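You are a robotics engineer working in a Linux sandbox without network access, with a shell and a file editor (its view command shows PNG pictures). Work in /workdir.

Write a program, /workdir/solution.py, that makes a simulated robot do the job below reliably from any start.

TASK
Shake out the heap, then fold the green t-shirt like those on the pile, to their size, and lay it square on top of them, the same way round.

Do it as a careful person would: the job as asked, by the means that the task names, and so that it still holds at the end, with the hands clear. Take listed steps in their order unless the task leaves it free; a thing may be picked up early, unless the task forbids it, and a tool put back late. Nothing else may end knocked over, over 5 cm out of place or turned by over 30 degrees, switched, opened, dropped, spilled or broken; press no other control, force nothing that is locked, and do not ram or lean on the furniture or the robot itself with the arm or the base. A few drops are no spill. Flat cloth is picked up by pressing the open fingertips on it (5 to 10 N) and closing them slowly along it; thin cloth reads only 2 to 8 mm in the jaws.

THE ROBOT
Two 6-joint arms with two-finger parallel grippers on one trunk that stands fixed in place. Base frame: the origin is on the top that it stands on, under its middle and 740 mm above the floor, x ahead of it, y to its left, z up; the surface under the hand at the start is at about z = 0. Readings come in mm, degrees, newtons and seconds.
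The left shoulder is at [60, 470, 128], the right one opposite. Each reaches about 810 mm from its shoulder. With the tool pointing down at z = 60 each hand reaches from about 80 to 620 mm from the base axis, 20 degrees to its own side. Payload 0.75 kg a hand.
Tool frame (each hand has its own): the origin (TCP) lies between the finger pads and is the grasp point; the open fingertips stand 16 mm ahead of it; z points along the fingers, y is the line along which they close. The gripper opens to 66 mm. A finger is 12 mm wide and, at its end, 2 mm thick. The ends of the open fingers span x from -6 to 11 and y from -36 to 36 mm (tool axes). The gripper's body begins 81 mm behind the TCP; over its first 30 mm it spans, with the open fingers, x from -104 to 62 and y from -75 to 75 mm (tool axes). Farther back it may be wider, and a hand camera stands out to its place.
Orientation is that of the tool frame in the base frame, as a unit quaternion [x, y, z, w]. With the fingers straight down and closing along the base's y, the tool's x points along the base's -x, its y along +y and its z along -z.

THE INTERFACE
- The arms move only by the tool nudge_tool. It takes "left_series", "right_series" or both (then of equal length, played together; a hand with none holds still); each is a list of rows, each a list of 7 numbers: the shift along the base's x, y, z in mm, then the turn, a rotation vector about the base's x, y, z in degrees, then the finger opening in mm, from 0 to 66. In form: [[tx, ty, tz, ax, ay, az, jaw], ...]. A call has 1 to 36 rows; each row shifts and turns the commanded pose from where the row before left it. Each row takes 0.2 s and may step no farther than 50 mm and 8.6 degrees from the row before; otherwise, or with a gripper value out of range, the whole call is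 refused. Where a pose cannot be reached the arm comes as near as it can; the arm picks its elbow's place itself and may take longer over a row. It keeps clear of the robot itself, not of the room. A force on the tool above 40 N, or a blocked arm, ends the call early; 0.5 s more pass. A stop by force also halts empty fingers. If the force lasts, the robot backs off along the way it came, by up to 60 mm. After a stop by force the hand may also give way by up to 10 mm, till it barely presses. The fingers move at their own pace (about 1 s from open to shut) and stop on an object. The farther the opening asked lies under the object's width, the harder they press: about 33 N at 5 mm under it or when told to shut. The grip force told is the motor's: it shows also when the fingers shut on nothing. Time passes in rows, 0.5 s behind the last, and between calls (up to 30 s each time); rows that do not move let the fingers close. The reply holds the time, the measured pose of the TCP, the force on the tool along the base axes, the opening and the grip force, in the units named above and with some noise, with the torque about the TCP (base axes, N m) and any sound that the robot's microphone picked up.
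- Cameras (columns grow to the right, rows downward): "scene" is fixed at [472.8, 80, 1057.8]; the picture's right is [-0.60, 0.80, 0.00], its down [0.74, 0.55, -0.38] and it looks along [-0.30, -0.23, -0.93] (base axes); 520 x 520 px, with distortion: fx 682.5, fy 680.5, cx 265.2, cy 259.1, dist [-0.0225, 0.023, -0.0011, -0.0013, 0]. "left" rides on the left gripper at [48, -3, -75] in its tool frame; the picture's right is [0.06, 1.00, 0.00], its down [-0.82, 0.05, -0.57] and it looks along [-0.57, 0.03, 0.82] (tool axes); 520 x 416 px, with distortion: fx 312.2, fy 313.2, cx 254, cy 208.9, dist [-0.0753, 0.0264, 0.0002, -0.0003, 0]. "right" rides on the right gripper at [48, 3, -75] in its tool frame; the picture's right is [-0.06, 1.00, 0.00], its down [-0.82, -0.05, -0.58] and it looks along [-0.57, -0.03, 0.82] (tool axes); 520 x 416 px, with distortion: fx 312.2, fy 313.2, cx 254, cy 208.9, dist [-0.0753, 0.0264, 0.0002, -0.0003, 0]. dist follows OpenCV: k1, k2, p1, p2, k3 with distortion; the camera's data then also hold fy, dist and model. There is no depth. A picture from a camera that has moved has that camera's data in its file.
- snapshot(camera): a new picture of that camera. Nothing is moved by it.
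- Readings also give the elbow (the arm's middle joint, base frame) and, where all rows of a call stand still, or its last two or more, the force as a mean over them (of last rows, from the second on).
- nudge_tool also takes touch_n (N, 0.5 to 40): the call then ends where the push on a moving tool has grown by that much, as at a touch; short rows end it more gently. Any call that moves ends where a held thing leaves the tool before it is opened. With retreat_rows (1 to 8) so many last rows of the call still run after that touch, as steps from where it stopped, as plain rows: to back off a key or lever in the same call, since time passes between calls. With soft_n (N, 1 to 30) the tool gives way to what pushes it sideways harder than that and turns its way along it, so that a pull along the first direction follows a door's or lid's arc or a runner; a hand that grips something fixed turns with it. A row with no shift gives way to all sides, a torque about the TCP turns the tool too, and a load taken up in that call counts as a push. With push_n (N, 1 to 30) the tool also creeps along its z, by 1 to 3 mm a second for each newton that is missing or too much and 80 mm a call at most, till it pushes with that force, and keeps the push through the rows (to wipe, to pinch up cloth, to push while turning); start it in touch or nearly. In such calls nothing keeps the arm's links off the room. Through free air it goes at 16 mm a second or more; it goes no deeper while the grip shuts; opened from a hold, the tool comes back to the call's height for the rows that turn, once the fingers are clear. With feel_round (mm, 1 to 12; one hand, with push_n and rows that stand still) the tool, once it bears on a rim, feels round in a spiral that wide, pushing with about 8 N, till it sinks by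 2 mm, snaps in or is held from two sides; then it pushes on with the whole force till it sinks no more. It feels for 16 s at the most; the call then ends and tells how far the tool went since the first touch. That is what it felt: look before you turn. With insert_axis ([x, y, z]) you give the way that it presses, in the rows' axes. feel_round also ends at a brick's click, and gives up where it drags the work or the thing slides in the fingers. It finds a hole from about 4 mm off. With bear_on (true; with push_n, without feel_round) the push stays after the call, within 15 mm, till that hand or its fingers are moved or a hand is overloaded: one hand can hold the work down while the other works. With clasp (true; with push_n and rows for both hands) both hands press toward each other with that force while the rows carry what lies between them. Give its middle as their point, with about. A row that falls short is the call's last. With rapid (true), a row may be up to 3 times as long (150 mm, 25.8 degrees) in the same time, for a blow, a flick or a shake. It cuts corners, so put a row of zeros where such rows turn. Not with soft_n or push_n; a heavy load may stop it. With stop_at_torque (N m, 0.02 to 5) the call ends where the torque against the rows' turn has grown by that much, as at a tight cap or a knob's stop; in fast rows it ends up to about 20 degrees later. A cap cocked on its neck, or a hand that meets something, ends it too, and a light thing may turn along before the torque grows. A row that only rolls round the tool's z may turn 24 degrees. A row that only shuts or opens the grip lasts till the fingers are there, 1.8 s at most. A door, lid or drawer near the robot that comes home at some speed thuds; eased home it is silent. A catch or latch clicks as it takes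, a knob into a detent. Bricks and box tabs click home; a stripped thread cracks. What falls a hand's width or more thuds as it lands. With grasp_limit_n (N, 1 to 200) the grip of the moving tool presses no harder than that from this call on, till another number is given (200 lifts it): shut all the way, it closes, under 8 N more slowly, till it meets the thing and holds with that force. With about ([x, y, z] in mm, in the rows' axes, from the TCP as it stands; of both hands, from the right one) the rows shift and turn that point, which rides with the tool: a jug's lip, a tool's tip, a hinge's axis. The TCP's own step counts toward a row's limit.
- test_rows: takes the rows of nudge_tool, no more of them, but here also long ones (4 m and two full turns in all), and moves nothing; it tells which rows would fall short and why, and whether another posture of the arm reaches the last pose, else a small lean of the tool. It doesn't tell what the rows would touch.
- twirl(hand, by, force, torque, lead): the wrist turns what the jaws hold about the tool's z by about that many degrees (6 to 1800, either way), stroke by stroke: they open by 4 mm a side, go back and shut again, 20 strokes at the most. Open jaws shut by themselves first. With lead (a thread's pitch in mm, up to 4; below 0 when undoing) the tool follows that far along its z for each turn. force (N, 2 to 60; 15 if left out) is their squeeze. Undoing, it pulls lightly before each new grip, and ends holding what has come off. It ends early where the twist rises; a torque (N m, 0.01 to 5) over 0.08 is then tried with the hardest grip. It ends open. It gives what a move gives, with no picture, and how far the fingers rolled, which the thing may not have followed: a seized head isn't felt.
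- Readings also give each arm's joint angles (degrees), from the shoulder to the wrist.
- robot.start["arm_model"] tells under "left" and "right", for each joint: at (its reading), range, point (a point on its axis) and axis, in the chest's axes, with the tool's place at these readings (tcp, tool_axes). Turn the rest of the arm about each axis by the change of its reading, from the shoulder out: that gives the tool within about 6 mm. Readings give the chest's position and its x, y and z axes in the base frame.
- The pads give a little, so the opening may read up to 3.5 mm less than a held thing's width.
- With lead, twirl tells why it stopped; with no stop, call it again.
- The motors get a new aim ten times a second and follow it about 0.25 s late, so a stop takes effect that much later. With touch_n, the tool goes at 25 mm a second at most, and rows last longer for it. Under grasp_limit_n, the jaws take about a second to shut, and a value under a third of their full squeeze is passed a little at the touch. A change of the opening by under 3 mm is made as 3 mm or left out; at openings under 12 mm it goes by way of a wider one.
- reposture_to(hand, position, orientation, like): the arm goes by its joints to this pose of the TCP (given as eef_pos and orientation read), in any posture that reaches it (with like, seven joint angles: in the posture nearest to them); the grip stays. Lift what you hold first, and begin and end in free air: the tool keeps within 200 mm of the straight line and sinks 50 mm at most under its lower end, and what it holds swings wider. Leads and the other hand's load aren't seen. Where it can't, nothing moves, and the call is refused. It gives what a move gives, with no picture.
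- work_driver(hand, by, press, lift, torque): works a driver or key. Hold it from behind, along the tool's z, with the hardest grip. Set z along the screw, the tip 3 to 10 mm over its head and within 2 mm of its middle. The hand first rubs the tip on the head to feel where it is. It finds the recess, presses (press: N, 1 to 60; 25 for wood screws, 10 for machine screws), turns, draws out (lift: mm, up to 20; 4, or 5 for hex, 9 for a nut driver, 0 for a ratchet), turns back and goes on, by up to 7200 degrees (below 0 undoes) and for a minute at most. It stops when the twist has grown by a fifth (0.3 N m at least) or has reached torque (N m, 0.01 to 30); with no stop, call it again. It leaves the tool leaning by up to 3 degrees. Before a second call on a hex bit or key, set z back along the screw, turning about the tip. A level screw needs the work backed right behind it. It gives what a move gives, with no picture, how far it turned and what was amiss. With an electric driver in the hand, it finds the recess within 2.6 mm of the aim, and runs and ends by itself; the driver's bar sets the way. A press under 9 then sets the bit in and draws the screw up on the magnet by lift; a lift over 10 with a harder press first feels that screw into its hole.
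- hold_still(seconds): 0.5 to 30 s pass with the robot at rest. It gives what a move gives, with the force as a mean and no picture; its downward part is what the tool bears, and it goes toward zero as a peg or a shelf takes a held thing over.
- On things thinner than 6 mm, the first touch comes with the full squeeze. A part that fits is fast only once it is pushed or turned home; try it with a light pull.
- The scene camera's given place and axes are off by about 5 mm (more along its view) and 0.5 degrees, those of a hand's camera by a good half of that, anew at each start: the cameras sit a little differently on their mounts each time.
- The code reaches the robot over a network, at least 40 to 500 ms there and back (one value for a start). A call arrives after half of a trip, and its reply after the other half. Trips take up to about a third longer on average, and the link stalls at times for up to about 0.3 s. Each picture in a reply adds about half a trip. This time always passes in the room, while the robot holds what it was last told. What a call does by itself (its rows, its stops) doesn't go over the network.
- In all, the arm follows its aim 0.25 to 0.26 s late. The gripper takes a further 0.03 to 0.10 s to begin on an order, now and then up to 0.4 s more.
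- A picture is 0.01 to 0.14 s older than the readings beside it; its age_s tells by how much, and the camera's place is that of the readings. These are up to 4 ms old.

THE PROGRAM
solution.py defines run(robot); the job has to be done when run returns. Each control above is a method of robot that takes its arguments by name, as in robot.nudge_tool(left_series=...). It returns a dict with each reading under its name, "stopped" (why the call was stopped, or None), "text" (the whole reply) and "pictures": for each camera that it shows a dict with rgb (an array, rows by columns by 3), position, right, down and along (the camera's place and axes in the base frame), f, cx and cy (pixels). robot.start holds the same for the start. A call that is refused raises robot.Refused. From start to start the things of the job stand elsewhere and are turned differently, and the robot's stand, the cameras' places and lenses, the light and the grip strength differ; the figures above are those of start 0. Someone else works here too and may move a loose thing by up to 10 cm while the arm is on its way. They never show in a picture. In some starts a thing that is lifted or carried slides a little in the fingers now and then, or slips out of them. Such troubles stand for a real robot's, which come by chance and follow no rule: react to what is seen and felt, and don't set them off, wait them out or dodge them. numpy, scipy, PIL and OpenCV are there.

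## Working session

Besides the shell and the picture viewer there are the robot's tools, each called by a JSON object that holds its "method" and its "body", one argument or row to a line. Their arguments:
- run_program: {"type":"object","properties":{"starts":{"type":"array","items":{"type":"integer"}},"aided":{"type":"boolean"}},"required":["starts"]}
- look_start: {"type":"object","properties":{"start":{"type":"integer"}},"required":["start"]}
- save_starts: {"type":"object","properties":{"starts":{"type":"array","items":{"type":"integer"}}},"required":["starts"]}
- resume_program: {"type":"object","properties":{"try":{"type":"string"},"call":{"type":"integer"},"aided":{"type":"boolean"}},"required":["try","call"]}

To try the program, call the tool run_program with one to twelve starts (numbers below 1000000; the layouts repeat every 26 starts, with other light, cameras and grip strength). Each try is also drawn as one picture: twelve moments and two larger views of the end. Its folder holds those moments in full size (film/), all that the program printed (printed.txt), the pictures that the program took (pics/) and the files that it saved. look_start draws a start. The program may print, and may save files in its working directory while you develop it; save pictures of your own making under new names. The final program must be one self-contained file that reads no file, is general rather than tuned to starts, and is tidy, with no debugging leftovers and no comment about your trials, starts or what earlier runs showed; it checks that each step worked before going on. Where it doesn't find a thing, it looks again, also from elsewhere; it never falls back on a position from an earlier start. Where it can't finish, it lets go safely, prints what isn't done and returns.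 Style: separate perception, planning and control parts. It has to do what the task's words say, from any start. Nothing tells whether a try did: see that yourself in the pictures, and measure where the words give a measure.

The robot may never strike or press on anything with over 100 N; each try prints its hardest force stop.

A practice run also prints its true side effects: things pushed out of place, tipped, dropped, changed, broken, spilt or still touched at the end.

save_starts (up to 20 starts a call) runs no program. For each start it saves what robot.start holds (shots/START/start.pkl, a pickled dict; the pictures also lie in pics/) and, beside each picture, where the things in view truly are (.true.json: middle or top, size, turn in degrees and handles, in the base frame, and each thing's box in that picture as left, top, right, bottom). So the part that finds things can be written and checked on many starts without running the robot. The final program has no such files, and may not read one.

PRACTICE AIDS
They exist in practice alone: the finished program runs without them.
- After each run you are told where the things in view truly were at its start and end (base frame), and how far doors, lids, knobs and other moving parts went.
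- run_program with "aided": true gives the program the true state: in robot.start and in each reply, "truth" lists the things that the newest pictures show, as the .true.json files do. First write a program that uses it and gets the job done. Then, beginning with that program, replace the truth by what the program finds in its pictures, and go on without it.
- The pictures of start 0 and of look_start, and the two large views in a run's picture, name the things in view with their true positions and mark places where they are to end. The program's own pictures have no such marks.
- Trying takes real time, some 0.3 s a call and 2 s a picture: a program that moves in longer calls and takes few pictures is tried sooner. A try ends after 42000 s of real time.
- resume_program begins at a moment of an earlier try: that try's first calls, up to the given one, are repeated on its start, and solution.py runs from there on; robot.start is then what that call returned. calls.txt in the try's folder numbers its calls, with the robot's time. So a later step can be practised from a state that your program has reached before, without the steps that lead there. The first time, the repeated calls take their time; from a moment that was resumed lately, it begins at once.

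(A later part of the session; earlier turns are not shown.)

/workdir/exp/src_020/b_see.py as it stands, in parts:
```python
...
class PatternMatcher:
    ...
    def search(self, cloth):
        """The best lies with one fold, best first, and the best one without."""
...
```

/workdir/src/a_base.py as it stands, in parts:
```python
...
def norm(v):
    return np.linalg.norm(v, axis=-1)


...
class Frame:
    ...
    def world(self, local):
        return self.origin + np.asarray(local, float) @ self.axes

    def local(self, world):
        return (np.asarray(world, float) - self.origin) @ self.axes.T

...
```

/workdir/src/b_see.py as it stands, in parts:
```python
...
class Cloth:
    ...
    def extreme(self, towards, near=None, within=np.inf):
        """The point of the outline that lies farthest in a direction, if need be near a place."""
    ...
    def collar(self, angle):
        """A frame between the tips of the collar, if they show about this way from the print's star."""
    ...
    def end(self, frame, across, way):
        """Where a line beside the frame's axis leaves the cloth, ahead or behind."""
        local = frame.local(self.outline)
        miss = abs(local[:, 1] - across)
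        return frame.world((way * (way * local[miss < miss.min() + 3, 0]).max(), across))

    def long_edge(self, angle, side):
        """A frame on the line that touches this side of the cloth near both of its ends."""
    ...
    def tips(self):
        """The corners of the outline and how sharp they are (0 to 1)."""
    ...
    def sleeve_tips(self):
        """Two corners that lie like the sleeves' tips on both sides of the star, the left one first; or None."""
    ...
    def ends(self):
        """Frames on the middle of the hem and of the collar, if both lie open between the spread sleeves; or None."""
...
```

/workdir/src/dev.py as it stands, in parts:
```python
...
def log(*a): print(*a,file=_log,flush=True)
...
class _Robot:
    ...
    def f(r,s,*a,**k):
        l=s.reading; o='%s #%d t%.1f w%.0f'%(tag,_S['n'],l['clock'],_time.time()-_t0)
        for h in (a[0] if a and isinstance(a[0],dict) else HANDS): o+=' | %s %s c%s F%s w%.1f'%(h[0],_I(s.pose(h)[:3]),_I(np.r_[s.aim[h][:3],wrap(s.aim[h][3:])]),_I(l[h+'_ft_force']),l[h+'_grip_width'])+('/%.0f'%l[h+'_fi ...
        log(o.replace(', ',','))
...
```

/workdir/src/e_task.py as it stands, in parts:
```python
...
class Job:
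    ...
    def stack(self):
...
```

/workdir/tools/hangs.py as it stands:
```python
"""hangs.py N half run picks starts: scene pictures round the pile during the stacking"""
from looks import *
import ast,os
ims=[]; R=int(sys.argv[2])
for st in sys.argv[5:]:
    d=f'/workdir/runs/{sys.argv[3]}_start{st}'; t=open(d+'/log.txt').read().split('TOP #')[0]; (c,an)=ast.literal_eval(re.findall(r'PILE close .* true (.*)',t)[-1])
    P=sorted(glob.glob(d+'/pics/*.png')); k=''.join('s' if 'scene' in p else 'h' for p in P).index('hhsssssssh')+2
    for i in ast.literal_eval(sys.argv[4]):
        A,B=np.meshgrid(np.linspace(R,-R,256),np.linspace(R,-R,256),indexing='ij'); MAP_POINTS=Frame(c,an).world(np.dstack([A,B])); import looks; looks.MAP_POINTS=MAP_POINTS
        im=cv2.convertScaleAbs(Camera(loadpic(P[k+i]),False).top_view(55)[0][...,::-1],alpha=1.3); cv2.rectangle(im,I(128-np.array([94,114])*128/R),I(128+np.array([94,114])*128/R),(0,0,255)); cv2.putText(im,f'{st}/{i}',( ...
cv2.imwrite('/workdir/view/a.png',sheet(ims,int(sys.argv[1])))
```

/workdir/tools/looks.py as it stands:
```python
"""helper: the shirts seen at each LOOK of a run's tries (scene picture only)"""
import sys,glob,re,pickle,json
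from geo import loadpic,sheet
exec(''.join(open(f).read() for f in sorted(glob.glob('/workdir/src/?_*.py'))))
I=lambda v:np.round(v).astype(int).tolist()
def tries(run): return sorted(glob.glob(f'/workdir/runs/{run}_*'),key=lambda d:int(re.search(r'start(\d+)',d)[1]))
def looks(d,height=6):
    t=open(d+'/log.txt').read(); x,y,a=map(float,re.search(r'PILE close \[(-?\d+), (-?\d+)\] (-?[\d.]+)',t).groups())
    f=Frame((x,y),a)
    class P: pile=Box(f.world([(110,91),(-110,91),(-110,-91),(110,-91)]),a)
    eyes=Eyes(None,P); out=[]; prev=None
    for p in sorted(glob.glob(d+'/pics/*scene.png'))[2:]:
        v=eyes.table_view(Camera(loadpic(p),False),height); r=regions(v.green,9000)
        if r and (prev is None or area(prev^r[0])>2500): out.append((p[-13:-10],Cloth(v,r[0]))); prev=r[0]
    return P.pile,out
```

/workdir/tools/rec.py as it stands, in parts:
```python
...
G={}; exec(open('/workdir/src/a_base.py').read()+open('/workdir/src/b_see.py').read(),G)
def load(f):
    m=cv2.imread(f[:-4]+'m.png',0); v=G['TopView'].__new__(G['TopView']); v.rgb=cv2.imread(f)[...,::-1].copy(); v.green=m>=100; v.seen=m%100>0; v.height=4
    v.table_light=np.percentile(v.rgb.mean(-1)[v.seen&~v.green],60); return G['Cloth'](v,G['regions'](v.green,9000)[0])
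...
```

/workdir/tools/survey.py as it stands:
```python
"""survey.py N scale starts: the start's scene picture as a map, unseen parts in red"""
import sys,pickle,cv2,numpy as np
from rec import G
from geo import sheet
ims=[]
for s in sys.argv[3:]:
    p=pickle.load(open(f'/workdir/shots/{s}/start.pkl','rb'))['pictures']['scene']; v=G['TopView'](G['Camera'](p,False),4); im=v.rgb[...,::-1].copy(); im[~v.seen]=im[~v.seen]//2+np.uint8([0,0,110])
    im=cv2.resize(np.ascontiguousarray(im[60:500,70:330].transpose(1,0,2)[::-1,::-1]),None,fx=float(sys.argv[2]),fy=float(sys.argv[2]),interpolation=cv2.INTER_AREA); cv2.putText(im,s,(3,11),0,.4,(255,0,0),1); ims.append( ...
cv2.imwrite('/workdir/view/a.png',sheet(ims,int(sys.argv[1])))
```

View /workdir/view/a.png

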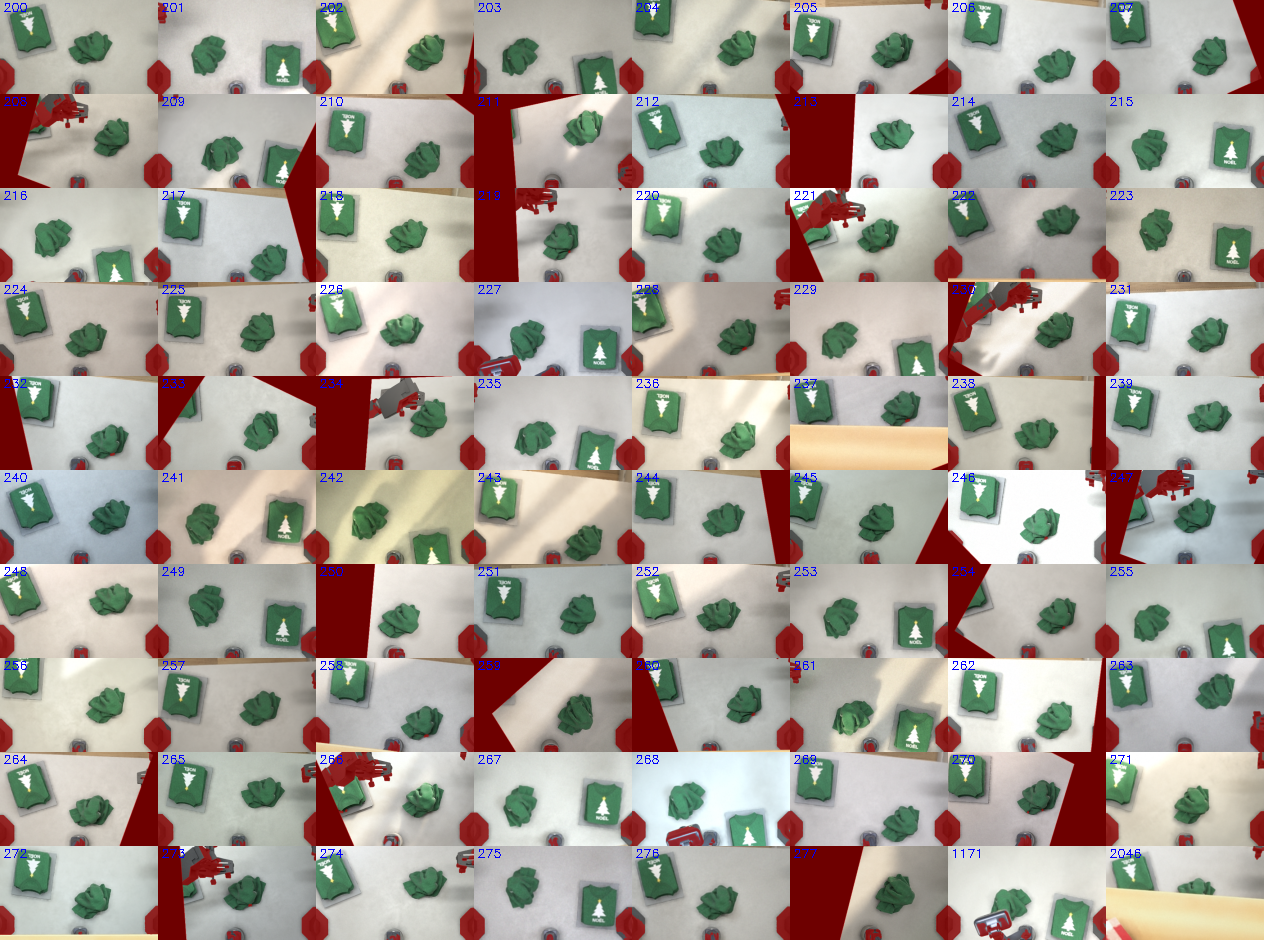

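```bash
cd /workdir/tools
cat > swing.py <<'E'
"""swing.py runs: the neck beside the hands' middle while hanging and being laid"""
import sys,glob,re,ast,numpy as np
I=lambda v:np.round(np.array(v,float)).astype(int).tolist()
for run in sys.argv[1:]:
  for d in sorted(glob.glob(f'/workdir/runs/{run}_*'),key=lambda d:int(d.split('start')[1])):
    t=open(d+'/log.txt').read()
    if 'TOP #' not in t or 'HANG' not in t: continue
    a,b=t.split('TOP #',1); (c,an)=ast.literal_eval(re.findall(r'PILE close .* true (.*)',a)[-1]); u=np.radians(an); R=np.array([[np.cos(u),np.sin(u)],[-np.sin(u),np.cos(u)]]); L=lambda p:(np.array(p)[...,:2]-c)@R.T
    o=[]
    for l,n in re.findall(r'(carry #.*)\n\s*HANG .* neck (.*)',a):
        h=dict((k,np.array(ast.literal_eval(x),float)) for k,x in re.findall(r'([lr]) (\[.*?\])',l)); m=(h['l']+h['r'])/2; y=(h['l']-h['r'])[:2]; y/=np.linalg.norm(y); x=np.array([y[1],-y[0]]); n=ast.literal_eval(n)[0]
        N=L(m[:2]+n[0]*x+n[1]*y); s=np.sign(L(h['l'])[1]-L(h['r'])[1]); o.append('%d,%d,%d(%d|%d)'%(N[0],N[1],n[2],L(m)[1],s*(h['l'][2]-h['r'][2])))
    print(d.split('start')[1].rjust(5),*o[:5],o[-1],re.findall(r'CROSS \S+ \S+ \S+ (\[.*?\])',a)[-1],re.findall(r'CROSS.*star (.*)',a)[-1])
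E
python swing.py 028 030; python lay.py 030 | cut -c5-; python hangs.py 5 200 030 [0,1,2,3,4] 10212 1171 7722 3569
```

```text
    2 146,-31,100(0|-11) 137,-33,80(-1|-10) 123,-18,58(0|-2) 113,-26,49(0|-9) 112,-24,49(0|4) 87,0,53(0|-2) [50, -50] [-151, -4]
    8 132,-40,97(-8|-6) 133,-41,77(-8|-5) 117,-32,61(-7|-1) 115,-24,50(-6|2) 115,-19,51(-4|19) 91,-14,51(-3|3) [61, -46] [-145, -16]
   13 146,-16,109(2|2) 137,-3,94(0|6) 123,-4,67(1|6) 104,0,51(2|7) 102,2,51(1|4) 87,10,52(1|9) [49, -51] [-150, -9]
   21 95,7,80(-3|-12) 92,13,62(-4|-5) 94,13,51(-5|-2) 102,11,51(-4|-6) 107,10,51(-4|1) 83,2,55(-5|-1) [59, -51] [-147, -9]
   27 159,-39,92(1|-15) 133,-27,65(0|-4) 133,-51,44(0|-15) 120,-41,38(1|-1) 118,-42,36(1|-2) 108,-22,51(-1|2) [46, -54] [-154, 0]
   28 129,-25,81(7|-16) 127,-18,60(7|-9) 120,-15,46(7|-11) 118,-13,38(10|9) 123,-16,41(7|3) 103,14,51(11|-2) [43, -57] [-155, 3]
   33 127,-2,84(0|-15) 107,16,74(-1|0) 88,22,55(-2|10) 93,22,51(-2|-8) 94,22,52(0|-9) 90,19,51(-1|12) [60, -53] [-148, -8]
  118 167,-37,87(-5|-23) 147,-24,62(-6|-5) 119,-12,38(-4|1) 123,-16,17(-4|-6) 124,-14,10(-5|-7) 123,-4,44(-6|-1) [48, -52] [-144, -4]
  583 151,-32,113(-2|-13) 143,-31,90(-5|-6) 111,-23,67(-6|-1) 107,-17,51(-6|5) 113,-24,49(-4|2) 98,-17,51(-3|1) [48, -52] [-144, 0]
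 1171 119,-66,88(2|-14) 122,-60,64(2|-5) 114,-59,41(4|-3) 124,-56,26(4|3) 127,-52,18(5|-4) 122,-40,36(5|9) [43, -57] [-146, 5]
 3569 134,-10,76(-1|-12) 137,-1,62(-2|-4) 116,-6,37(-2|-6) 116,-4,30(-2|0) 130,-10,10(0|-3) 118,-11,46(-4|2) [57, -43] [-140, -12]
 6369 150,-1,98(-6|-7) 125,5,80(-6|1) 109,7,55(-6|1) 110,7,50(-5|-5) 116,11,37(-7|4) 107,0,51(-7|6) [54, -46] [-141, -7]
 6556 148,-20,93(-1|-6) 139,-16,73(-2|1) 113,6,49(-1|13) 122,-8,27(0|2) 129,-11,10(-1|-5) 117,-7,49(1|6) [51, -49] [-145, -5]
 7722 132,4,109(-3|-7) 115,19,91(-3|0) 99,16,70(-3|-1) 94,6,51(-4|-1) 94,5,53(-3|-1) 91,18,52(-5|2) [56, -44] [-143, -13]
 7928 127,-37,80(-8|-7) 114,-39,63(-9|-12) 117,-26,40(-10|3) 120,-35,19(-7|-8) 120,-30,10(-8|9) 114,-14,51(-2|1) [50, -50] [-145, -6]
 8940 161,-18,88(1|-14) 160,-13,67(0|-10) 145,-16,44(0|-9) 127,-5,24(0|-1) 134,0,10(0|6) 118,-12,48(0|-3) [49, -51] [-143, -5]
10212 151,-17,93(0|-18) 130,12,75(0|1) 130,-9,48(-2|-14) 117,33,49(-1|15) 116,31,42(-2|4) 107,22,51(-2|-1) [51, -49] [-144, 2]
10250 161,-7,97(-10|-7) 154,-6,78(-12|-2) 135,-6,52(-10|-3) 127,-7,28(-8|-5) 132,-2,13(-10|-1) 107,16,59(-9|0) [56, -44] [-143, -12]
118 close [5, -8] 0 hands [[-68, -60], [-69, 46]] neck-h [-192, 0] off [[-14, 2], [-3, 2]] | neck [120, -5] fold [[-87, -93], [-99, 71]] star [-144, -4]
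583 close [1, -6] -1 hands [[-70, -60], [-67, 54]] neck-h [-167, 10] off [[7, -14], [11, -6]] | neck [93, -20] fold [[-97, -92], [-90, 79]] star [-144, 0]
1171 close [7, -2] 0 hands [[-66, -50], [-65, 61]] neck-h [189, -43] off [[3, -8], [-8, 9]] | neck [114, -45] fold [[-121, -88], [-120, 71]] star [-146, 5]
3569 close [-1, 4] 1 hands [[-72, -62], [-73, 54]] neck-h [191, -9] off [[-5, -1], [5, 7]] | neck [114, -11] fold [[-102, -76], [-92, 90]] star [-140, -12]
6369 close [0, -2] 0 hands [[-73, -61], [-66, 45]] neck-h [-176, -18] off [[-8, 0], [-11, -7]] | neck [108, 0] fold [[-91, -77], [-84, 81]] star [-141, -7]
6556 close [1, 1] -1 hands [[-74, -50], [-73, 54]] neck-h [-191, 7] off [[-7, -15], [3, -11]] | neck [114, -8] fold [[-95, -78], [-97, 75]] star [-145, -5]
7722 close [-3, 2] 0 hands [[-73, -61], [-72, 50]] neck-h [-164, -26] off [[-3, -6], [5, -14]] | neck [89, 20] fold [[-104, -89], [-111, 78]] star [-143, -13]
7928 close [1, -5] -2 hands [[-77, -60], [-66, 54]] neck-h [-187, -6] off [[4, -10], [8, 1]] | neck [112, -12] fold [[-102, -85], [-91, 86]] star [-145, -6]
8940 close [10, 0] 0 hands [[-64, -58], [-63, 58]] neck-h [-183, 11] off [[15, 7], [17, 14]] | neck [118, -11] fold [[-84, -77], [-93, 69]] star [-143, -5]
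10212 close [1, -2] 1 hands [[-71, -61], [-73, 55]] neck-h [-180, -22] off [[5, -11], [13, -22]] | neck [103, 22] fold [[-94, -78], [-108, 67]] star [-144, 2]
10250 close [-1, -4] -1 hands [[-75, -62], [-72, 43]] neck-h [-180, -32] off [[0, 17], [-5, 16]] | neck [102, 20] fold [[-92, -91], [-107, 87]] star [-143, -12]
```

View /workdir/view/a.png

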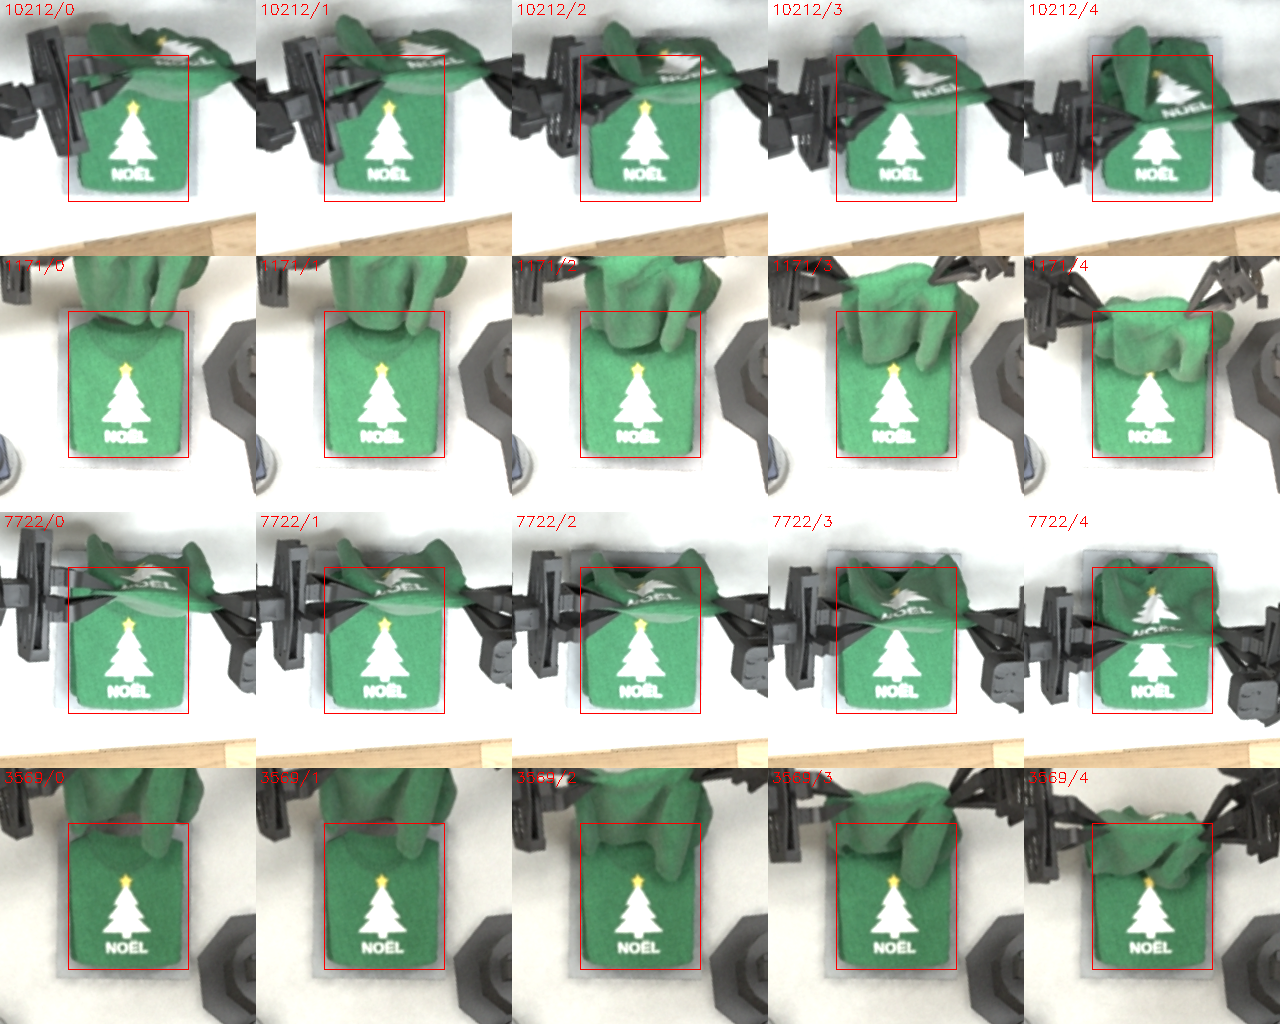

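```bash
cd /workdir; ls runs | sed 's/_start.*//' | uniq -c | tail -12 | tr '\n' ' '; ls exp; for r in 021 022 023 024 025 026; do d=$(ls -d runs/${r}_* | head -1); echo $d $(grep -o -E "def (rehears[a-z_]*|peek[a-z_]*|[a-z_]*held[a-z_]*|[a-z_]*nudge[a-z_]*|stack[a-z_]*|lay_on[a-z_]*|[a-z_]*relay[a-z_]*)" $d/solution.py | tr '\n' ' '); done; grep -l -i "rehears" runs/*/solution.py exp/*/* exp/* 2>/dev/null | head -3
```

```text
     12 019      12 020      12 021       1 022       1 023      12 024       9 025      12 026       1 027      12 028      12 029      12 030 e1.py
e2.py
e3.py
e4.py
e5.py
e6.py
e7.py
lib0.py
lib1.py
lib2.py
lib3.py
src_016
src_019
src_020
src_021
src_025
src_026
src_028
runs/021_start0 def stack def nudge_tool
runs/022_start16 def stack def nudge_tool
runs/023_start16 def stack def nudge_tool
runs/024_start1 def stack def nudge_tool
runs/025_start10 def stack def nudge_tool
runs/026_start10 def plan_nudge def stack def nudge_tool
```

```bash
cd /workdir; for s in 10212 1171; do sed -n '/PLAN_STACKING/,/TOP #/p' runs/030_start$s/log.txt | grep -v -E "blocked|plan cost|PLAN_|star|PILE|LOOK|WIDTHS" | tail -24 | cut -c1-215; done
```

```text
press #67 t147.5 w2985 | l [339,500,1] c[340,503,10,-72,0,-11] F[-2,-2,8] w49.3
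     tee own [[276, 112, 2], [202, 104, 2], [278, -217, 10], [190, -228, 9]] neck [212, -314, 2] open 0.48 top 28.0 corners [[319, 102], [133, 104], [135, -314], [292, -307]] sides [410, 186, 418, 157]
  offset #81 [136, -88] [-4, 12] exp [-8, 14] agree 0.99 [212, -314, 2]
  offset #82 [286, -88] [-10, 23] exp [-8, 22] agree 1.00 [212, -314, 2]
settle #84 t188.9 w3165 | l [161,-99,3] c[167,-99,13,0,0,11] F[0,-7,2] w65.8 | r [276,-111,7] c[274,-109,11,0,0,-44] F[0,0,3] w65.8
press #86 t191.3 w3290 | l [163,-101,0] c[167,-99,13,0,0,11] F[-1,-2,4] w65.8 | r [271,-111,1] c[274,-109,11,0,0,-44] F[7,4,10] w65.8
  shut #87 t193.7 w3428 | l [165,-104,0] c[167,-99,13,0,0,11] F[1,-10,10] w6.6/15 | r [267,-110,0] c[274,-109,11,0,0,-44] F[4,2,11] w6.2/15
carry #88 t200.4 w3723 | l [234,335,285] c[232,339,287,-96,-12,35] F[4,1,2] w6.1 | r [218,225,267] c[219,224,287,-81,12,-67] F[-4,-11,-3] w5.4
     HANG [[43, 66, 113], [-19, 99, 118], [-42, -81, 113], [53, -59, 113]] own [[26, -52, 79], [9, 25, 105], [23, -28, 153], [-6, 16, 127]] neck [[-36, 17, 93]]
carry #90 t202.1 w3787 | l [233,338,260] c[232,343,263,-96,-12,35] F[4,-2,2] w6.1 | r [222,223,261] c[223,222,282,-81,0,-67] F[-5,-9,-2] w5.3
     HANG [[39, 58, 88], [-27, 84, 90], [-63, -88, 118], [45, -83, 85]] own [[9, -75, 73], [6, 15, 83], [16, -40, 139], [-5, -2, 113]] neck [[-16, -13, 75]]
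carry #92 t204.0 w3860 | l [248,337,239] c[249,342,240,-96,-12,35] F[0,-2,3] w6.1 | r [239,224,225] c[238,220,258,-96,-12,-68] F[5,12,-1] w5.3
     HANG [[43, 63, 68], [-25, 99, 72], [-68, -59, 80], [35, -80, 101]] own [[-1, -62, 51], [3, 26, 60], [21, -29, 109], [-8, 13, 83]] neck [[-32, 8, 48]]
carry #94 t205.7 w3933 | l [271,336,215] c[270,339,215,-96,-12,35] F[1,-1,2] w6.1 | r [254,218,230] c[257,216,244,-96,-24,-68] F[0,2,2] w5.1
     HANG [[36, 58, 89], [-40, 65, 59], [-78, -67, 96], [28, -88, 85]] own [[-19, -68, 51], [-10, 19, 51], [11, -47, 99], [-6, -14, 77]] neck [[-38, -36, 49]]
carry #96 t207.6 w4033 | l [302,333,177] c[302,335,179,-96,-12,35] F[0,1,2] w6.1 | r [286,216,181] c[291,214,192,-96,-24,-68] F[1,1,2] w5.1
     HANG [[35, 67, 96], [-79, 67, 54], [-107, -48, 71], [7, -94, 80]] own [[-53, -71, 51], [-42, 17, 51], [-8, -43, 75], [-33, -15, 50]] neck [[-68, -35, 42]]
carry #98 t209.9 w4152 | l [392,320,77] c[398,322,81,-96,-12,35] F[-6,0,1] w6.1 | r [384,203,71] c[391,204,91,-96,-24,-68] F[-7,-7,2] w5.1
     HANG [[5, 79, 81], [-158, 85, 46], [-145, -121, 63], [21, -73, 96]] own [[-142, -75, 55], [-129, 27, 51], [-94, -36, 73], [-128, -7, 54]] neck [[-168, -19, 37]]
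carry #100 t211.4 w4239 | l [419,318,66] c[425,321,71,-96,-12,35] F[-6,-1,1] w6.1 | r [407,202,65] c[413,204,87,-96,-24,-68] F[-7,-7,2] w5.1
     HANG [[4, 79, 69], [-172, 84, 56], [-147, -124, 70], [21, -71, 91]] own [[-152, -87, 58], [-148, 21, 51], [-107, -42, 73], [-142, -9, 63]] neck [[-180, -22, 51]]
let_go #103 t215.5 w4404 | l [423,320,130] c[426,325,144,-96,-12,35] F[0,0,-4] w18.1 | r [418,191,123] c[420,189,160,-96,-12,-68] F[8,8,-2] w17.3
STEP check_pile
TOP #105 pile ([341, 266], 173.0)
  offset #71 [359, 135] [2, -8] exp [4, -3] agree 0.86 [279, -104, 2]
  offset #72 [210, 120] [-6, 10] exp [-8, 10] agree 0.63 [279, -104, 2]
settle #74 t150.0 w2377 | l [335,142,12] c[339,137,12,-174,0,33] F[-5,7,10] w66.1 | r [238,111,14] c[236,112,12,6,0,33] F[-1,-1,9] w66.1
press #75 t150.9 w2418 | l [336,142,12] c[339,137,12,-174,0,33] F[-6,7,12] w66.1 | r [238,111,14] c[236,112,12,6,0,33] F[-2,-4,10] w66.1
  shut #76 t153.1 w2526 | l [336,139,12] c[339,137,12,-174,0,33] F[-1,2,10] w6.4/20 | r [241,111,12] c[236,112,12,6,0,33] F[-2,-7,9] w7.0/21
carry #77 t159.4 w2880 | l [207,-206,280] c[211,-204,296,-100,24,57] F[-4,10,-4] w5.3 | r [195,-312,294] c[191,-311,297,80,36,46] F[3,0,4] w6.4
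     HANG [[-57, -66, 180], [44, -124, 139], [47, 50, 99], [-24, 66, 126]] own [[-28, 23, 117], [-42, -67, 126], [4, -18, 144], [-37, -5, 117]] neck [[-7, -68, 88]]
carry #79 t160.3 w2926 | l [207,-206,267] c[212,-202,287,-100,24,57] F[2,-8,3] w5.3 | r [190,-311,272] c[184,-309,274,80,36,46] F[3,0,1] w6.4
     HANG [[-54, -68, 156], [48, -123, 117], [46, 62, 75], [-21, 70, 102]] own [[-31, 29, 104], [-39, -69, 103], [2, -16, 121], [-39, 0, 102]] neck [[2, -63, 64]]
carry #81 t161.5 w2981 | l [193,-201,245] c[198,-197,268,-100,12,57] F[1,-4,1] w5.3 | r [173,-307,248] c[168,-305,250,80,36,46] F[3,0,2] w6.4
     HANG [[-54, -69, 132], [48, -124, 93], [44, 63, 62], [-28, 68, 82]] own [[-29, 28, 83], [-39, -69, 79], [3, -17, 98], [-41, 0, 81]] neck [[11, -63, 41]]
carry #83 t162.6 w3034 | l [172,-197,227] c[178,-194,246,-100,0,57] F[1,-5,1] w5.3 | r [153,-303,224] c[148,-302,226,80,36,46] F[3,-1,1] w6.4
     HANG [[-67, -56, 68], [38, -131, 70], [58, 62, 33], [-26, 65, 76]] own [[-15, 25, 64], [-41, -66, 55], [4, -19, 73], [-28, -4, 58]] neck [[42, -61, 26]]
carry #85 t163.7 w3100 | l [149,-189,184] c[147,-189,208,-100,-12,57] F[3,-9,0] w5.3 | r [120,-299,188] c[117,-297,190,80,48,46] F[0,-1,2] w6.2
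     HANG [[-46, -86, 88], [64, -129, 41], [85, 57, 25], [-35, 76, 121]] own [[15, 29, 51], [-10, -71, 51], [15, -19, 51], [3, -3, 52]] neck [[78, -52, 18]]
carry #87 t165.7 w3239 | l [43,-173,99] c[44,-173,113,-100,-24,57] F[0,-3,1] w5.3 | r [24,-281,90] c[23,-279,92,95,60,34] F[-2,-3,2] w6.2
     HANG [[-24, -88, 74], [177, -102, 29], [183, 79, 40], [-25, 74, 79]] own [[103, 49, 59], [79, -65, 51], [108, -20, 52], [105, -3, 51]] neck [[176, -49, 18]]
carry #89 t167.0 w3338 | l [27,-169,83] c[26,-170,90,-100,-24,57] F[1,-1,3] w5.3 | r [6,-278,74] c[5,-274,78,95,48,23] F[0,-1,-3] w6.2
     HANG [[-16, -91, 71], [185, -94, 48], [188, 85, 55], [-24, 72, 61]] own [[111, 55, 60], [88, -59, 51], [119, -16, 55], [117, 1, 53]] neck [[189, -43, 36]]
let_go #92 t170.0 w3485 | l [12,-151,132] c[13,-152,163,-100,-24,46] F[-1,1,-4] w17.1 | r [-1,-288,146] c[-5,-286,151,110,60,21] F[0,0,-4] w18.2
STEP check_pile
TOP #94 pile ([80, -240], -10.0)
```

```bash
cd /workdir; for r in 022 023; do tail -1 runs/${r}_start16/solution.py | cut -c1-1500; grep -E "VARI|TOP|seen|TRIAL" runs/${r}_start16/log.txt | cut -c1-200 | head -20; done; grep -h VARIANT runs/021_*/log.txt runs/024_*/log.txt runs/026_*/log.txt | sort | uniq -c | cut -c1-220; head -5 runs/030_start583/calls.txt | cut -c1-300; ls tools
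```

```text
_KEYS={}; _RESUME="\npile(325,258,-172.9); offsets((14,-6),(12,-12)); _S['watch']=1\ndef put(ways,steered=()):\n    H=job.hands\n    H.carry(stages(ways,slice(3))); H.carry(stages(ways,slice(3,5))); H.carry(stages(ways,slice(5,-10)))\n    top=stages(ways,-11)\n    for l,r in (((0,0,-11),(0,0,11)),((0,0,11),(0,0,-11)),((0,0,25),(0,0,-25)),((0,40,11),(0,-24,-11)),((0,0,11),(0,0,-11))):\n        H.carry({'left':top['left']+np.r_[0,0,0,l],'right':top['right']+np.r_[0,0,0,r]})\n    ways['left'][:,5]+=11; ways['right'][:,5]-=11\n    Job.put(job,stages(ways,slice(-11,None)),steered)\njob.put=put\njob.stack(); job.eyes.top_of_pile()\n"
TOP #52 pile ([328, 258], -174.0)
     seen over [8, 19] [7, 14] fill 0.86 star [41, 23]
_KEYS={}; _RESUME="\npile(325,258,-172.9); offsets((14,-6),(12,-12)); _S['watch']=1\njob.stack(); job.eyes.top_of_pile()\n"
TOP #38 pile ([328, 258], -174.0)
     seen over [3, 20] [10, 14] fill 0.85 star [36, 20]
      1 VARIANT HEM_SPARE=0;SHOULDER_SPARE=-4
      2 VARIANT LAY_SCALE=0.9
      1 VARIANT LAY_SCALE=0.9;SPLAY=15
      1 VARIANT LEAST_SPAN=116
      1 VARIANT LEAST_SPAN=116;LAY_SCALE=0.9
      3 VARIANT NUDGE_FROM=5
      3 VARIANT NUDGE_FROM=5;LINE_LENGTH=414;TUCK_STRETCH=7;TUCK_DEEPER=8
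      1 VARIANT NUDGE_FROM=5;NUDGE_JAW=36;NUDGE_LIFT=12
      1 VARIANT NUDGE_FROM=5;NUDGE_JAW=36;NUDGE_LIFT=12;LINE_LENGTH=414;TUCK_STRETCH=7;TUCK_DEEPER=8
      1 VARIANT NUDGE_FROM=5;NUDGE_JAW=66
      1 VARIANT NUDGE_FROM=5;NUDGE_JAW=66;LINE_LENGTH=414;TUCK_STRETCH=7;TUCK_DEEPER=8
      1 VARIANT NUDGE_FROM=5;NUDGE_TURN=0
      1 VARIANT NUDGE_FROM=5;NUDGE_TURN=0;LINE_LENGTH=414;TUCK_STRETCH=7;TUCK_DEEPER=8
      1 VARIANT SHOULDER_SPARE=-4;HEM_SPARE=-2;STACK_BITE=18
      1 VARIANT SHOULDER_SPARE=-8;HEM_SPARE=10
      1 VARIANT SHOULDER_SPARE=-8;HEM_SPARE=2
      3 VARIANT SPLAY=15
      1 VARIANT STACK_BITE=16
      1 VARIANT STACK_BITE=28
      1 VARIANT STACK_BITE=30
      1 VARIANT STACK_STRETCH=9
      8 VARIANT pass
1 2.8 s nudge_tool
2 2.9 s snapshot
3 3.0 s snapshot
4 7.7 s nudge_tool
5 7.8 s snapshot
all.py
build.py
crop.py
ed.py
ends.py
f1.py
fake.py
fake2.py
fin.py
geo.py
hand.py
hangs.py
hov.py
lay.py
lib.py
lk.py
looks.py
make.py
o2.py
overview.py
pair.py
pics.py
piles.py
ptest.py
rec.py
res.py
score.py
seq.py
steps.sh
story.py
survey.py
sw.py
swing.py
tcol.py
teef.py
tent.py
theap.py
toff.py
tops.py
tops2.py
tper.py
ts.py
tsee.py
tstack.py
widths.py
zf.py
```

```bash
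cd /workdir/tools; export OMP_NUM_THREADS=1; cat > sides.py <<'E'
"""sides.py runs: the strip's edges beside the line from the hem's middle through the star"""
import sys,glob,re,numpy as np
from rec import G,load
A=[]
for run in sys.argv[1:]:
    for d in sorted(glob.glob(f'/workdir/runs/{run}_start*')):
        t=open(d+'/log.txt').read(); m=re.search(r'STEP stack.*?LOOK #(\d+) c',t,re.S)
        if not m: continue
        c=load(f'{d}/look_{int(m[1]):03d}.png'); b=G['Box'](c.outline,-90)
        if c.star is None: continue
        k=c.collar(b.angle); P=G['MAP_POINTS'][c.print].mean(0)
        E=np.array([[f.local(c.end(f,0,w))[0] for w in(-1,1)] for f in [G['Frame'](c.star+x*b.along,b.angle+90) for x in(-320,-230,-140,-80,-40,0,30)]])
        A.append(E); print(d.split('start')[1].rjust(5),np.round(-E[:,0]).astype(int),np.round(E[:,1]).astype(int),'collar',k and round((k.origin-c.star)@b.across),'print',round((P-c.star)@b.across))
print(np.mean(A,0).T.round(),np.std(A,0).T.round())
E
python sides.py 028 029 030; python hangs.py 6 170 030 [6] 118 583 1171 3569 6369 6556 7722 7928 8940 10212 10250; python -c "
import cv2; a=cv2.imread('../view/a.png'); cv2.imwrite('../view/a.png',cv2.resize(a,None,fx=.8,fy=.8,interpolation=cv2.INTER_AREA))"
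```

```text
   13 [114 103  85  90 102 112 116] [74 69 67 68 70 74 78] collar -11 print -3
    2 [93 93 89 89 91 91 91] [93 87 81 79 81 83 87] collar -9 print 1
   21 [109 105 101  95  95  93  91] [85 83 83 79 81 81 83] collar -2 print -2
   27 [94 90 87 90 94 97 99] [88 83 81 80 82 83 90] collar -9 print -2
   28 [91 85 79 77 75 73 69] [101  97  87  87  91  93  97] collar 8 print 0
   33 [108 105 101 100 100 100  97] [87 87 84 81 81 81 82] collar -1 print 0
    8 [110 109 108 111 112 112 108] [84 77 76 77 76 80 82] collar -12 print -3
 3429 [87 85 84 86 87 86 85] [89 89 90 88 91 94 97] collar -8 print 2
 3487 [100  94  91  93  97  99  99] [82 78 78 75 75 77 80] collar -4 print 1
  487 [95 91 91 88 88 90 91] [79 73 71 74 76 79 81] collar -15 print -3
 4871 [95 94 93 93 94 94 92] [81 78 79 79 80 80 80] collar -7 print 1
 6312 [ 99  94  89  91  98 100  99] [85 82 81 79 78 78 80] collar -9 print -1
 7167 [108 108 105  97 101 105 106] [80 76 77 77 77 81 82] collar -4 print -1
 8372 [103 106 106 108 111 110 105] [83 78 81 80 82 83 84] collar -2 print -2
 8751 [120 114 110 107 108 107 104] [78 76 78 75 78 77 81] collar -7 print -1
 8778 [104 103 102  99  97  95  93] [82 81 81 81 83 85 87] collar -10 print 0
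 9292 [102 102  96  98 108 110 112] [76 72 74 74 76 76 76] collar -12 print 1
 9944 [103  95  93  94  97 104 102] [83 81 83 80 81 80 80] collar -11 print 0
 9963 [105 101  96  95  96  95  98] [81 83 78 77 78 82 84] collar -2 print -2
10212 [78 74 74 74 76 76 78] [98 88 78 74 76 80 80] collar -5 print -2
10250 [103 103 102 101 100 100  98] [81 79 78 78 78 80 83] collar -3 print -3
 1171 [102  93  80  94 102 114 113] [93 90 89 89 91 93 96] collar -12 print 2
  118 [95 95 89 85 85 83 82] [90 84 80 79 81 86 90] collar -6 print -2
 3569 [105 101 101 106 111 111 110] [83 77 77 76 77 77 82] collar -8 print 0
  583 [92 90 85 86 87 87 88] [96 90 85 82 83 81 82] collar -4 print 2
 6369 [100  96  94  96 100 100  98] [82 80 80 78 78 80 80] collar -7 print 1
 6556 [99 93 88 89 90 92 90] [83 81 79 76 78 78 80] collar -3 print 0
 7722 [101  97  96  99 104 108 107] [71 69 70 69 68 72 73] collar -4 print -1
 7928 [93 91 91 91 93 93 93] [85 81 75 77 81 85 87] collar -6 print -2
 8940 [79 77 77 81 81 81 81] [97 81 65 65 67 69 73] collar -1 print 0
[[-100.  -96.  -93.  -93.  -96.  -97.  -96.]
 [  85.   81.   79.   78.   79.   81.   83.]] [[ 9.  9.  9.  9.  9. 11. 11.]
 [ 7.  6.  6.  5.  5.  5.  6.]]
```

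View /workdir/view/a.png

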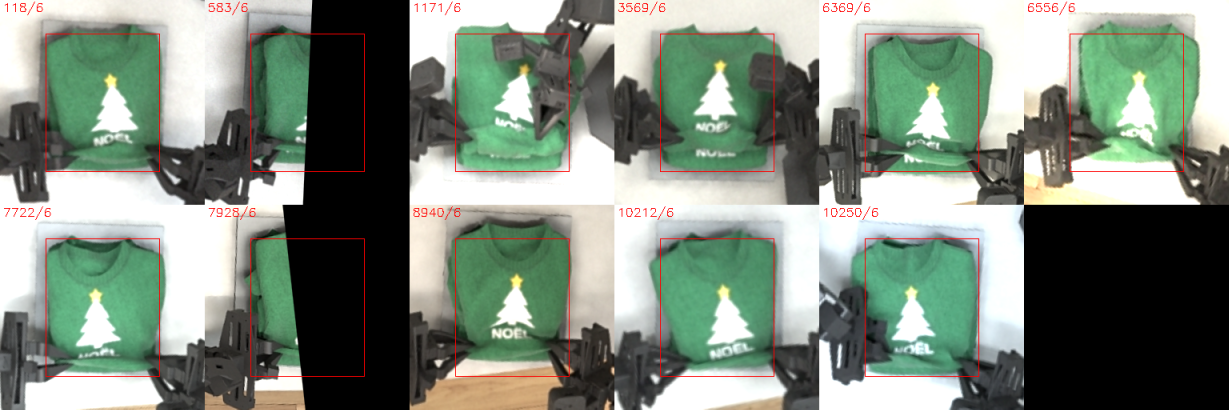

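```bash
cd /workdir/tools; export OMP_NUM_THREADS=1; cat > side1.py <<'E'
import sys,glob,re,ast,numpy as np
from rec import G,load
A=[]
for run in sys.argv[1:]:
    for d in sorted(glob.glob(f'/workdir/runs/{run}_start*')):
        t=open(d+'/log.txt').read(); m=re.search(r'STEP stack.*?LOOK #(\d+) c',t,re.S)
        if not m: continue
        pre=t[:m.start()]; k=re.findall(r'LOOK #(\d+) c',pre)[-1]; o=[]
        for n in(k,m[1]):
            c=load(f'{d}/look_{int(n):03d}.png')
            if c.star is None: break
            e=c.long_edge(-90,-1); o+=[-f.local(c.end(f,0,-1))[0] for f in [G['Frame'](c.star+x*e.along,e.angle+90) for x in(-320,-140,0)]]
        else:
            f1=pre[pre.rindex('STEP fold_first'):pre.rindex('STEP fold_second')]; last=re.findall(r'carry #.*',f1)[-1]; z=[ast.literal_eval(x)[2] for x in re.findall(r'[lr] (\[.*?\])',last)]; att=[ast.literal_eval(x)[3:] for x in re.findall(r' c(\[.*?\])',last)]
            sh=re.findall(r'shut #.*',f1)[0]; z0=[ast.literal_eval(x)[2] for x in re.findall(r'[lr] (\[.*?\])',sh)]
            A.append(o); print(d.split('start')[1].rjust(5),np.round(o).astype(int),'z',np.subtract(z,z0),str(att).replace(', ',','),*re.findall(r'\] w(\S+)',last),'L'*f1.count('strain'))
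print(np.mean(A,0).round(),np.std(A,0).round())
E
python side1.py 028 029 030
```

```text
   13 [113  71 103 114  85 112] z [10 10] [[75,0,-22],[90,-24,0]] 2.6 2.6 LLLLL
    2 [91 85 91 89 87 91] z [15  4] [[-75,12,22],[75,-24,0]] 3.4 4.2 LLLLL
   21 [90 85 91 94 93 94] z [7 5] [[-90,-12,22],[-75,-12,-22]] 2.9 3.4 LLLLL
   27 [95 71 91 97 89 97] z [5 6] [[-90,-12,22],[-75,0,-22]] 3.6 3.2 LLLLL
   28 [79 80 82 70 71 73] z [8 7] [[75,0,-22],[90,-24,0]] 3.0 3.8 LLLLL
   33 [97 90 96 99 97 98] z [10 12] [[-90,-12,11],[-75,0,-22]] 3.4 3.8 LLLLL
    8 [103 102 103 110 108 112] z [9 4] [[-90,-12,22],[-75,-12,-22]] 3.4 3.6 LLLLL
 3429 [85 76 80 87 84 86] z [ 9 13] [[75,0,-22],[90,-24,0]] 3.6 4.0 LLLLL
 3487 [98 84 97 99 90 99] z [14  6] [[75,0,-22],[90,-24,0]] 3.1 3.4 LLLLL
  487 [87 77 83 91 90 90] z [8 5] [[-90,-12,22],[-75,0,-11]] 3.7 4.1 LLLLL
 4871 [97 82 93 93 92 94] z [8 9] [[75,0,-22],[90,-24,0]] 3.1 3.1 LLLLL
 6312 [105  69 101  99  89 100] z [7 6] [[75,0,-22],[90,12,11]] 3.5 3.5 LLLLL
 7167 [ 97  88  97 105 103 105] z [8 7] [[75,0,-22],[120,12,11]] 4.0 3.0 LLLLL
 8372 [ 98  95 101 107 107 110] z [11  1] [[75,0,-22],[90,12,11]] 3.4 3.1 LLLLL
 8751 [100  97  99 106 104 107] z [ 8 10] [[-90,-12,22],[-75,0,-22]] 2.6 3.5 LLLLL
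 8778 [87 94 93 93 97 95] z [12 10] [[75,0,-22],[90,-24,0]] 3.5 3.5 LLLLL
 9292 [109  89 103 111  99 110] z [9 6] [[75,0,-22],[90,-24,0]] 3.2 3.4 LLLLL
 9944 [ 98  85 102 103  93 104] z [10  6] [[75,0,-22],[90,12,11]] 3.4 2.5 LLLLL
 9963 [92 88 92 98 93 95] z [ 9 11] [[75,0,-22],[90,-24,0]] 3.4 3.4 LLLLL
10212 [84 65 80 78 74 76] z [9 9] [[75,0,-22],[90,-24,0]] 3.8 3.8 LLLLL
10250 [ 95  95  94 100 100 101] z [8 8] [[75,0,-22],[90,-24,0]] 3.4 3.1 LLLLL
 1171 [113  87 112 108  85 114] z [8 6] [[-90,-12,22],[-75,0,-22]] 3.4 3.4 LLLLL
  118 [84 85 87 80 82 83] z [9 9] [[75,0,-22],[90,-24,0]] 3.8 2.8 LLLLL
 3569 [108  95 110 111 103 111] z [ 6 10] [[-90,-12,22],[-75,0,-22]] 3.6 3.7 LLLLL
  583 [94 83 93 89 84 87] z [9 8] [[75,0,-22],[90,-24,0]] 4.2 4.1 LLLLL
 6369 [ 97  82  98 100  94 100] z [9 5] [[75,0,-22],[90,12,11]] 3.8 2.9 LLLLL
 6556 [97 87 97 92 85 92] z [11  4] [[75,0,-22],[90,12,11]] 3.9 3.9 LLLLL
 7722 [110  85 110 108  99 108] z [6 5] [[75,0,-22],[120,12,11]] 3.6 1.9 LLLLL
 7928 [96 86 94 93 91 93] z [13  8] [[75,0,-22],[90,12,11]] 3.7 3.1 LLLLL
 8940 [89 80 88 79 77 81] z [10  8] [[75,0,-22],[90,24,22]] 3.5 3.2 LLLLL
[96. 85. 95. 97. 92. 97.] [ 9.  8.  8. 11.  9. 11.]
```

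```bash
cd /workdir/tools; export OMP_NUM_THREADS=1; cat > side2.py <<'E'
import sys,glob,re,ast,numpy as np
from rec import G,load
A=[]; ev=ast.literal_eval
for run in sys.argv[1:]:
    for d in sorted(glob.glob(f'/workdir/runs/{run}_start*')):
        t=open(d+'/log.txt').read(); m=re.search(r'STEP fold_second_side\n.*?LOOK #(\d+) c',t,re.S)
        if not m: continue
        pre=t[:m.start()]; k=re.findall(r'LOOK #(\d+) c',pre)[-1]; f1=pre[pre.rindex('STEP fold_first'):]
        c=load(f'{d}/look_{int(m[1]):03d}.png')
        if c.star is None: continue
        e=c.long_edge(-90,-1); K=c.collar(e.angle); a=e.local(c.star)[1]; a2=e.local(K.origin)[1] if K else a-6
        hem=e.local(c.extreme(G['unit'](e.across-1.3*e.along)))[1]-152
        c=load(f'{d}/look_{int(k):03d}.png'); E=c.sleeve_tips() and c.ends()
        if not E: continue
        K=E[1]; F=G['Frame'](c.star,K.angle); tips=[K.local(c.extreme(K.along,K.world((0,s*54)),30)) for s in(1,-1)]
        offs=[(ev(a_),ev(b),ev(x),float(g)) for a_,b,x,g in re.findall(r'offset #\d+ (\[.*?\]) (\[.*?\]) exp (\[.*?\]) agree (\S+)',f1)][-1]
        p=ev(re.findall(r'shut #.*r (\[.*?\])',f1.split('strain')[0])[-1]); P=K.local(np.array(p[:2])+offs[1]); s=[float(x) for x in re.findall(r'strain (\S+)',f1)]
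        A.append([(a+a2+6)/2,tips[0][1]-tips[1][1],tips[1][1],K.local(c.star)[1],-K.local(c.star)[0],P[1],P[0],(np.array(offs[1])-offs[2])@K.across,offs[3]*100,max(s)-s[0]>22,hem]); print(run,d.split('start')[1].rjust(5),np.round(A[-1]).astype(int))
A=np.array(A,float); print('a tipdist neartip starlat starback pinchlat pinchalong offdiff agree loosen hem'); print(A.mean(0).round(1),A.std(0).round(1),np.corrcoef(A.T)[0].round(2),sep='\n')
X=np.c_[A[:,[1,3,4,5,6,9]]-A[:,[1,3,4,5,6,9]].mean(0),np.ones(len(A))]; w=np.linalg.lstsq(X,A[:,0],rcond=None)[0]; print(w.round(2),(A[:,0]-X@w).std())
E
python side2.py 026 028 029 030
```

```text
026    10 [ 86 101 -50   2  83 -90 -36  -4  99   0  82]
026    13 [ 93  85 -42   7  84 -91 -30  -4  99   0  96]
026    14 [ 91 104 -52  14  67 -91 -46   8  74   0  94]
026    15 [107 108 -54  13  65 -86 -40   2 100   0  83]
026    21 [ 96 105 -52  10  78 -84 -42  10  74   0 115]
026    22 [ 93 102 -51  15  82 -88 -47  -3  83   0 119]
026    23 [ 89 103 -52   8  76 -90 -41   6 100   0  89]
026    24 [ 95  99 -50   5  80 -90 -34   7  89   0  85]
026     6 [ 90 105 -53   7  82 -92 -39   1  93   0 102]
026     8 [117 109 -52  25  55 -85 -36   4  88   0  86]
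028    13 [108  99 -50  10  83 -89 -39 -16  96   0  83]
028     2 [ 90 101 -50  12  82 -91 -36   2  95   0  96]
028    21 [ 89 105 -53   8  58 -83 -38   0  99   0 101]
028    27 [ 91 104 -52  11  78 -92 -40  -5  97   0  93]
028    28 [ 83 104 -52   3  82 -92 -31  -4  96   0  94]
028    33 [ 98 106 -53   9  62 -88 -51  -4  81   0 100]
028     8 [104 113 -56  21  56 -86 -41   5  84   0  90]
029  3429 [ 85 107 -53   3  77 -90 -36   5 100   0  85]
029  3487 [ 98 103 -52  15  81 -91 -47   0  96   1  90]
029   487 [ 85 113 -56  10  66 -84 -29   6  94   0  90]
029  4871 [ 95 103 -51   7  64 -88 -33  -2  99   0  92]
029  6312 [101 100 -50  17  80 -89 -34  -3  85   0  87]
029  7167 [ 97  96 -48  14  72 -87 -47   2 100   0  91]
029  8372 [103 103 -51  12  56 -90 -27  -3  71   1  88]
029  8751 [ 99 111 -55  14  57 -86 -42   2  81   0  93]
029  8778 [ 92  99 -50   8  53 -91 -32  -2  81   1  99]
029  9292 [108 101 -51  19  77 -90 -46  -4  90   0  86]
029  9963 [ 96 101 -50  11  72 -91 -51   8 100   1  89]
030 10212 [ 83 107 -54   6  76 -86 -35   4  98   0  92]
030 10250 [ 98 102 -51  12  69 -92 -40   7  88   1  95]
030  1171 [113  77 -50  17  75 -88 -30   4  92   0  82]
030   118 [ 87 102 -51   5  60 -89 -34   9 100   0  92]
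030  3569 [107 102 -51  22  70 -84 -47   6 100   0  84]
030   583 [ 92 106 -53  10  77 -88 -39  -2  98   0  93]
030  6369 [ 98  98 -49  17  76 -88 -41 -11  92   0  89]
030  6556 [ 98 100 -50   5  87 -92 -42  -6  92   0  89]
030  7722 [110  97 -48  25  75 -86 -42 -10  96   1  88]
030  7928 [ 94 105 -52   8  84 -90 -41   3  76   0  89]
030  8940 [ 88 101 -50   3  84 -85 -39   1  77   1  89]
a tipdist neartip starlat starback pinchlat pinchalong offdiff agree loosen hem
[ 96.  102.2 -51.3  11.4  72.9 -88.5 -39.    0.5  91.1   0.2  91.8]
[8.4 6.4 2.4 5.9 9.7 2.6 5.9 5.7 8.7 0.4 7.8]
[ 1.   -0.23  0.12  0.77 -0.24  0.23 -0.18 -0.19 -0.14  0.1  -0.34]
[-3.700e-01  1.040e+00 -1.000e-01  4.000e-02 -3.000e-02  8.000e-02
  9.603e+01] 4.936557508363162
```

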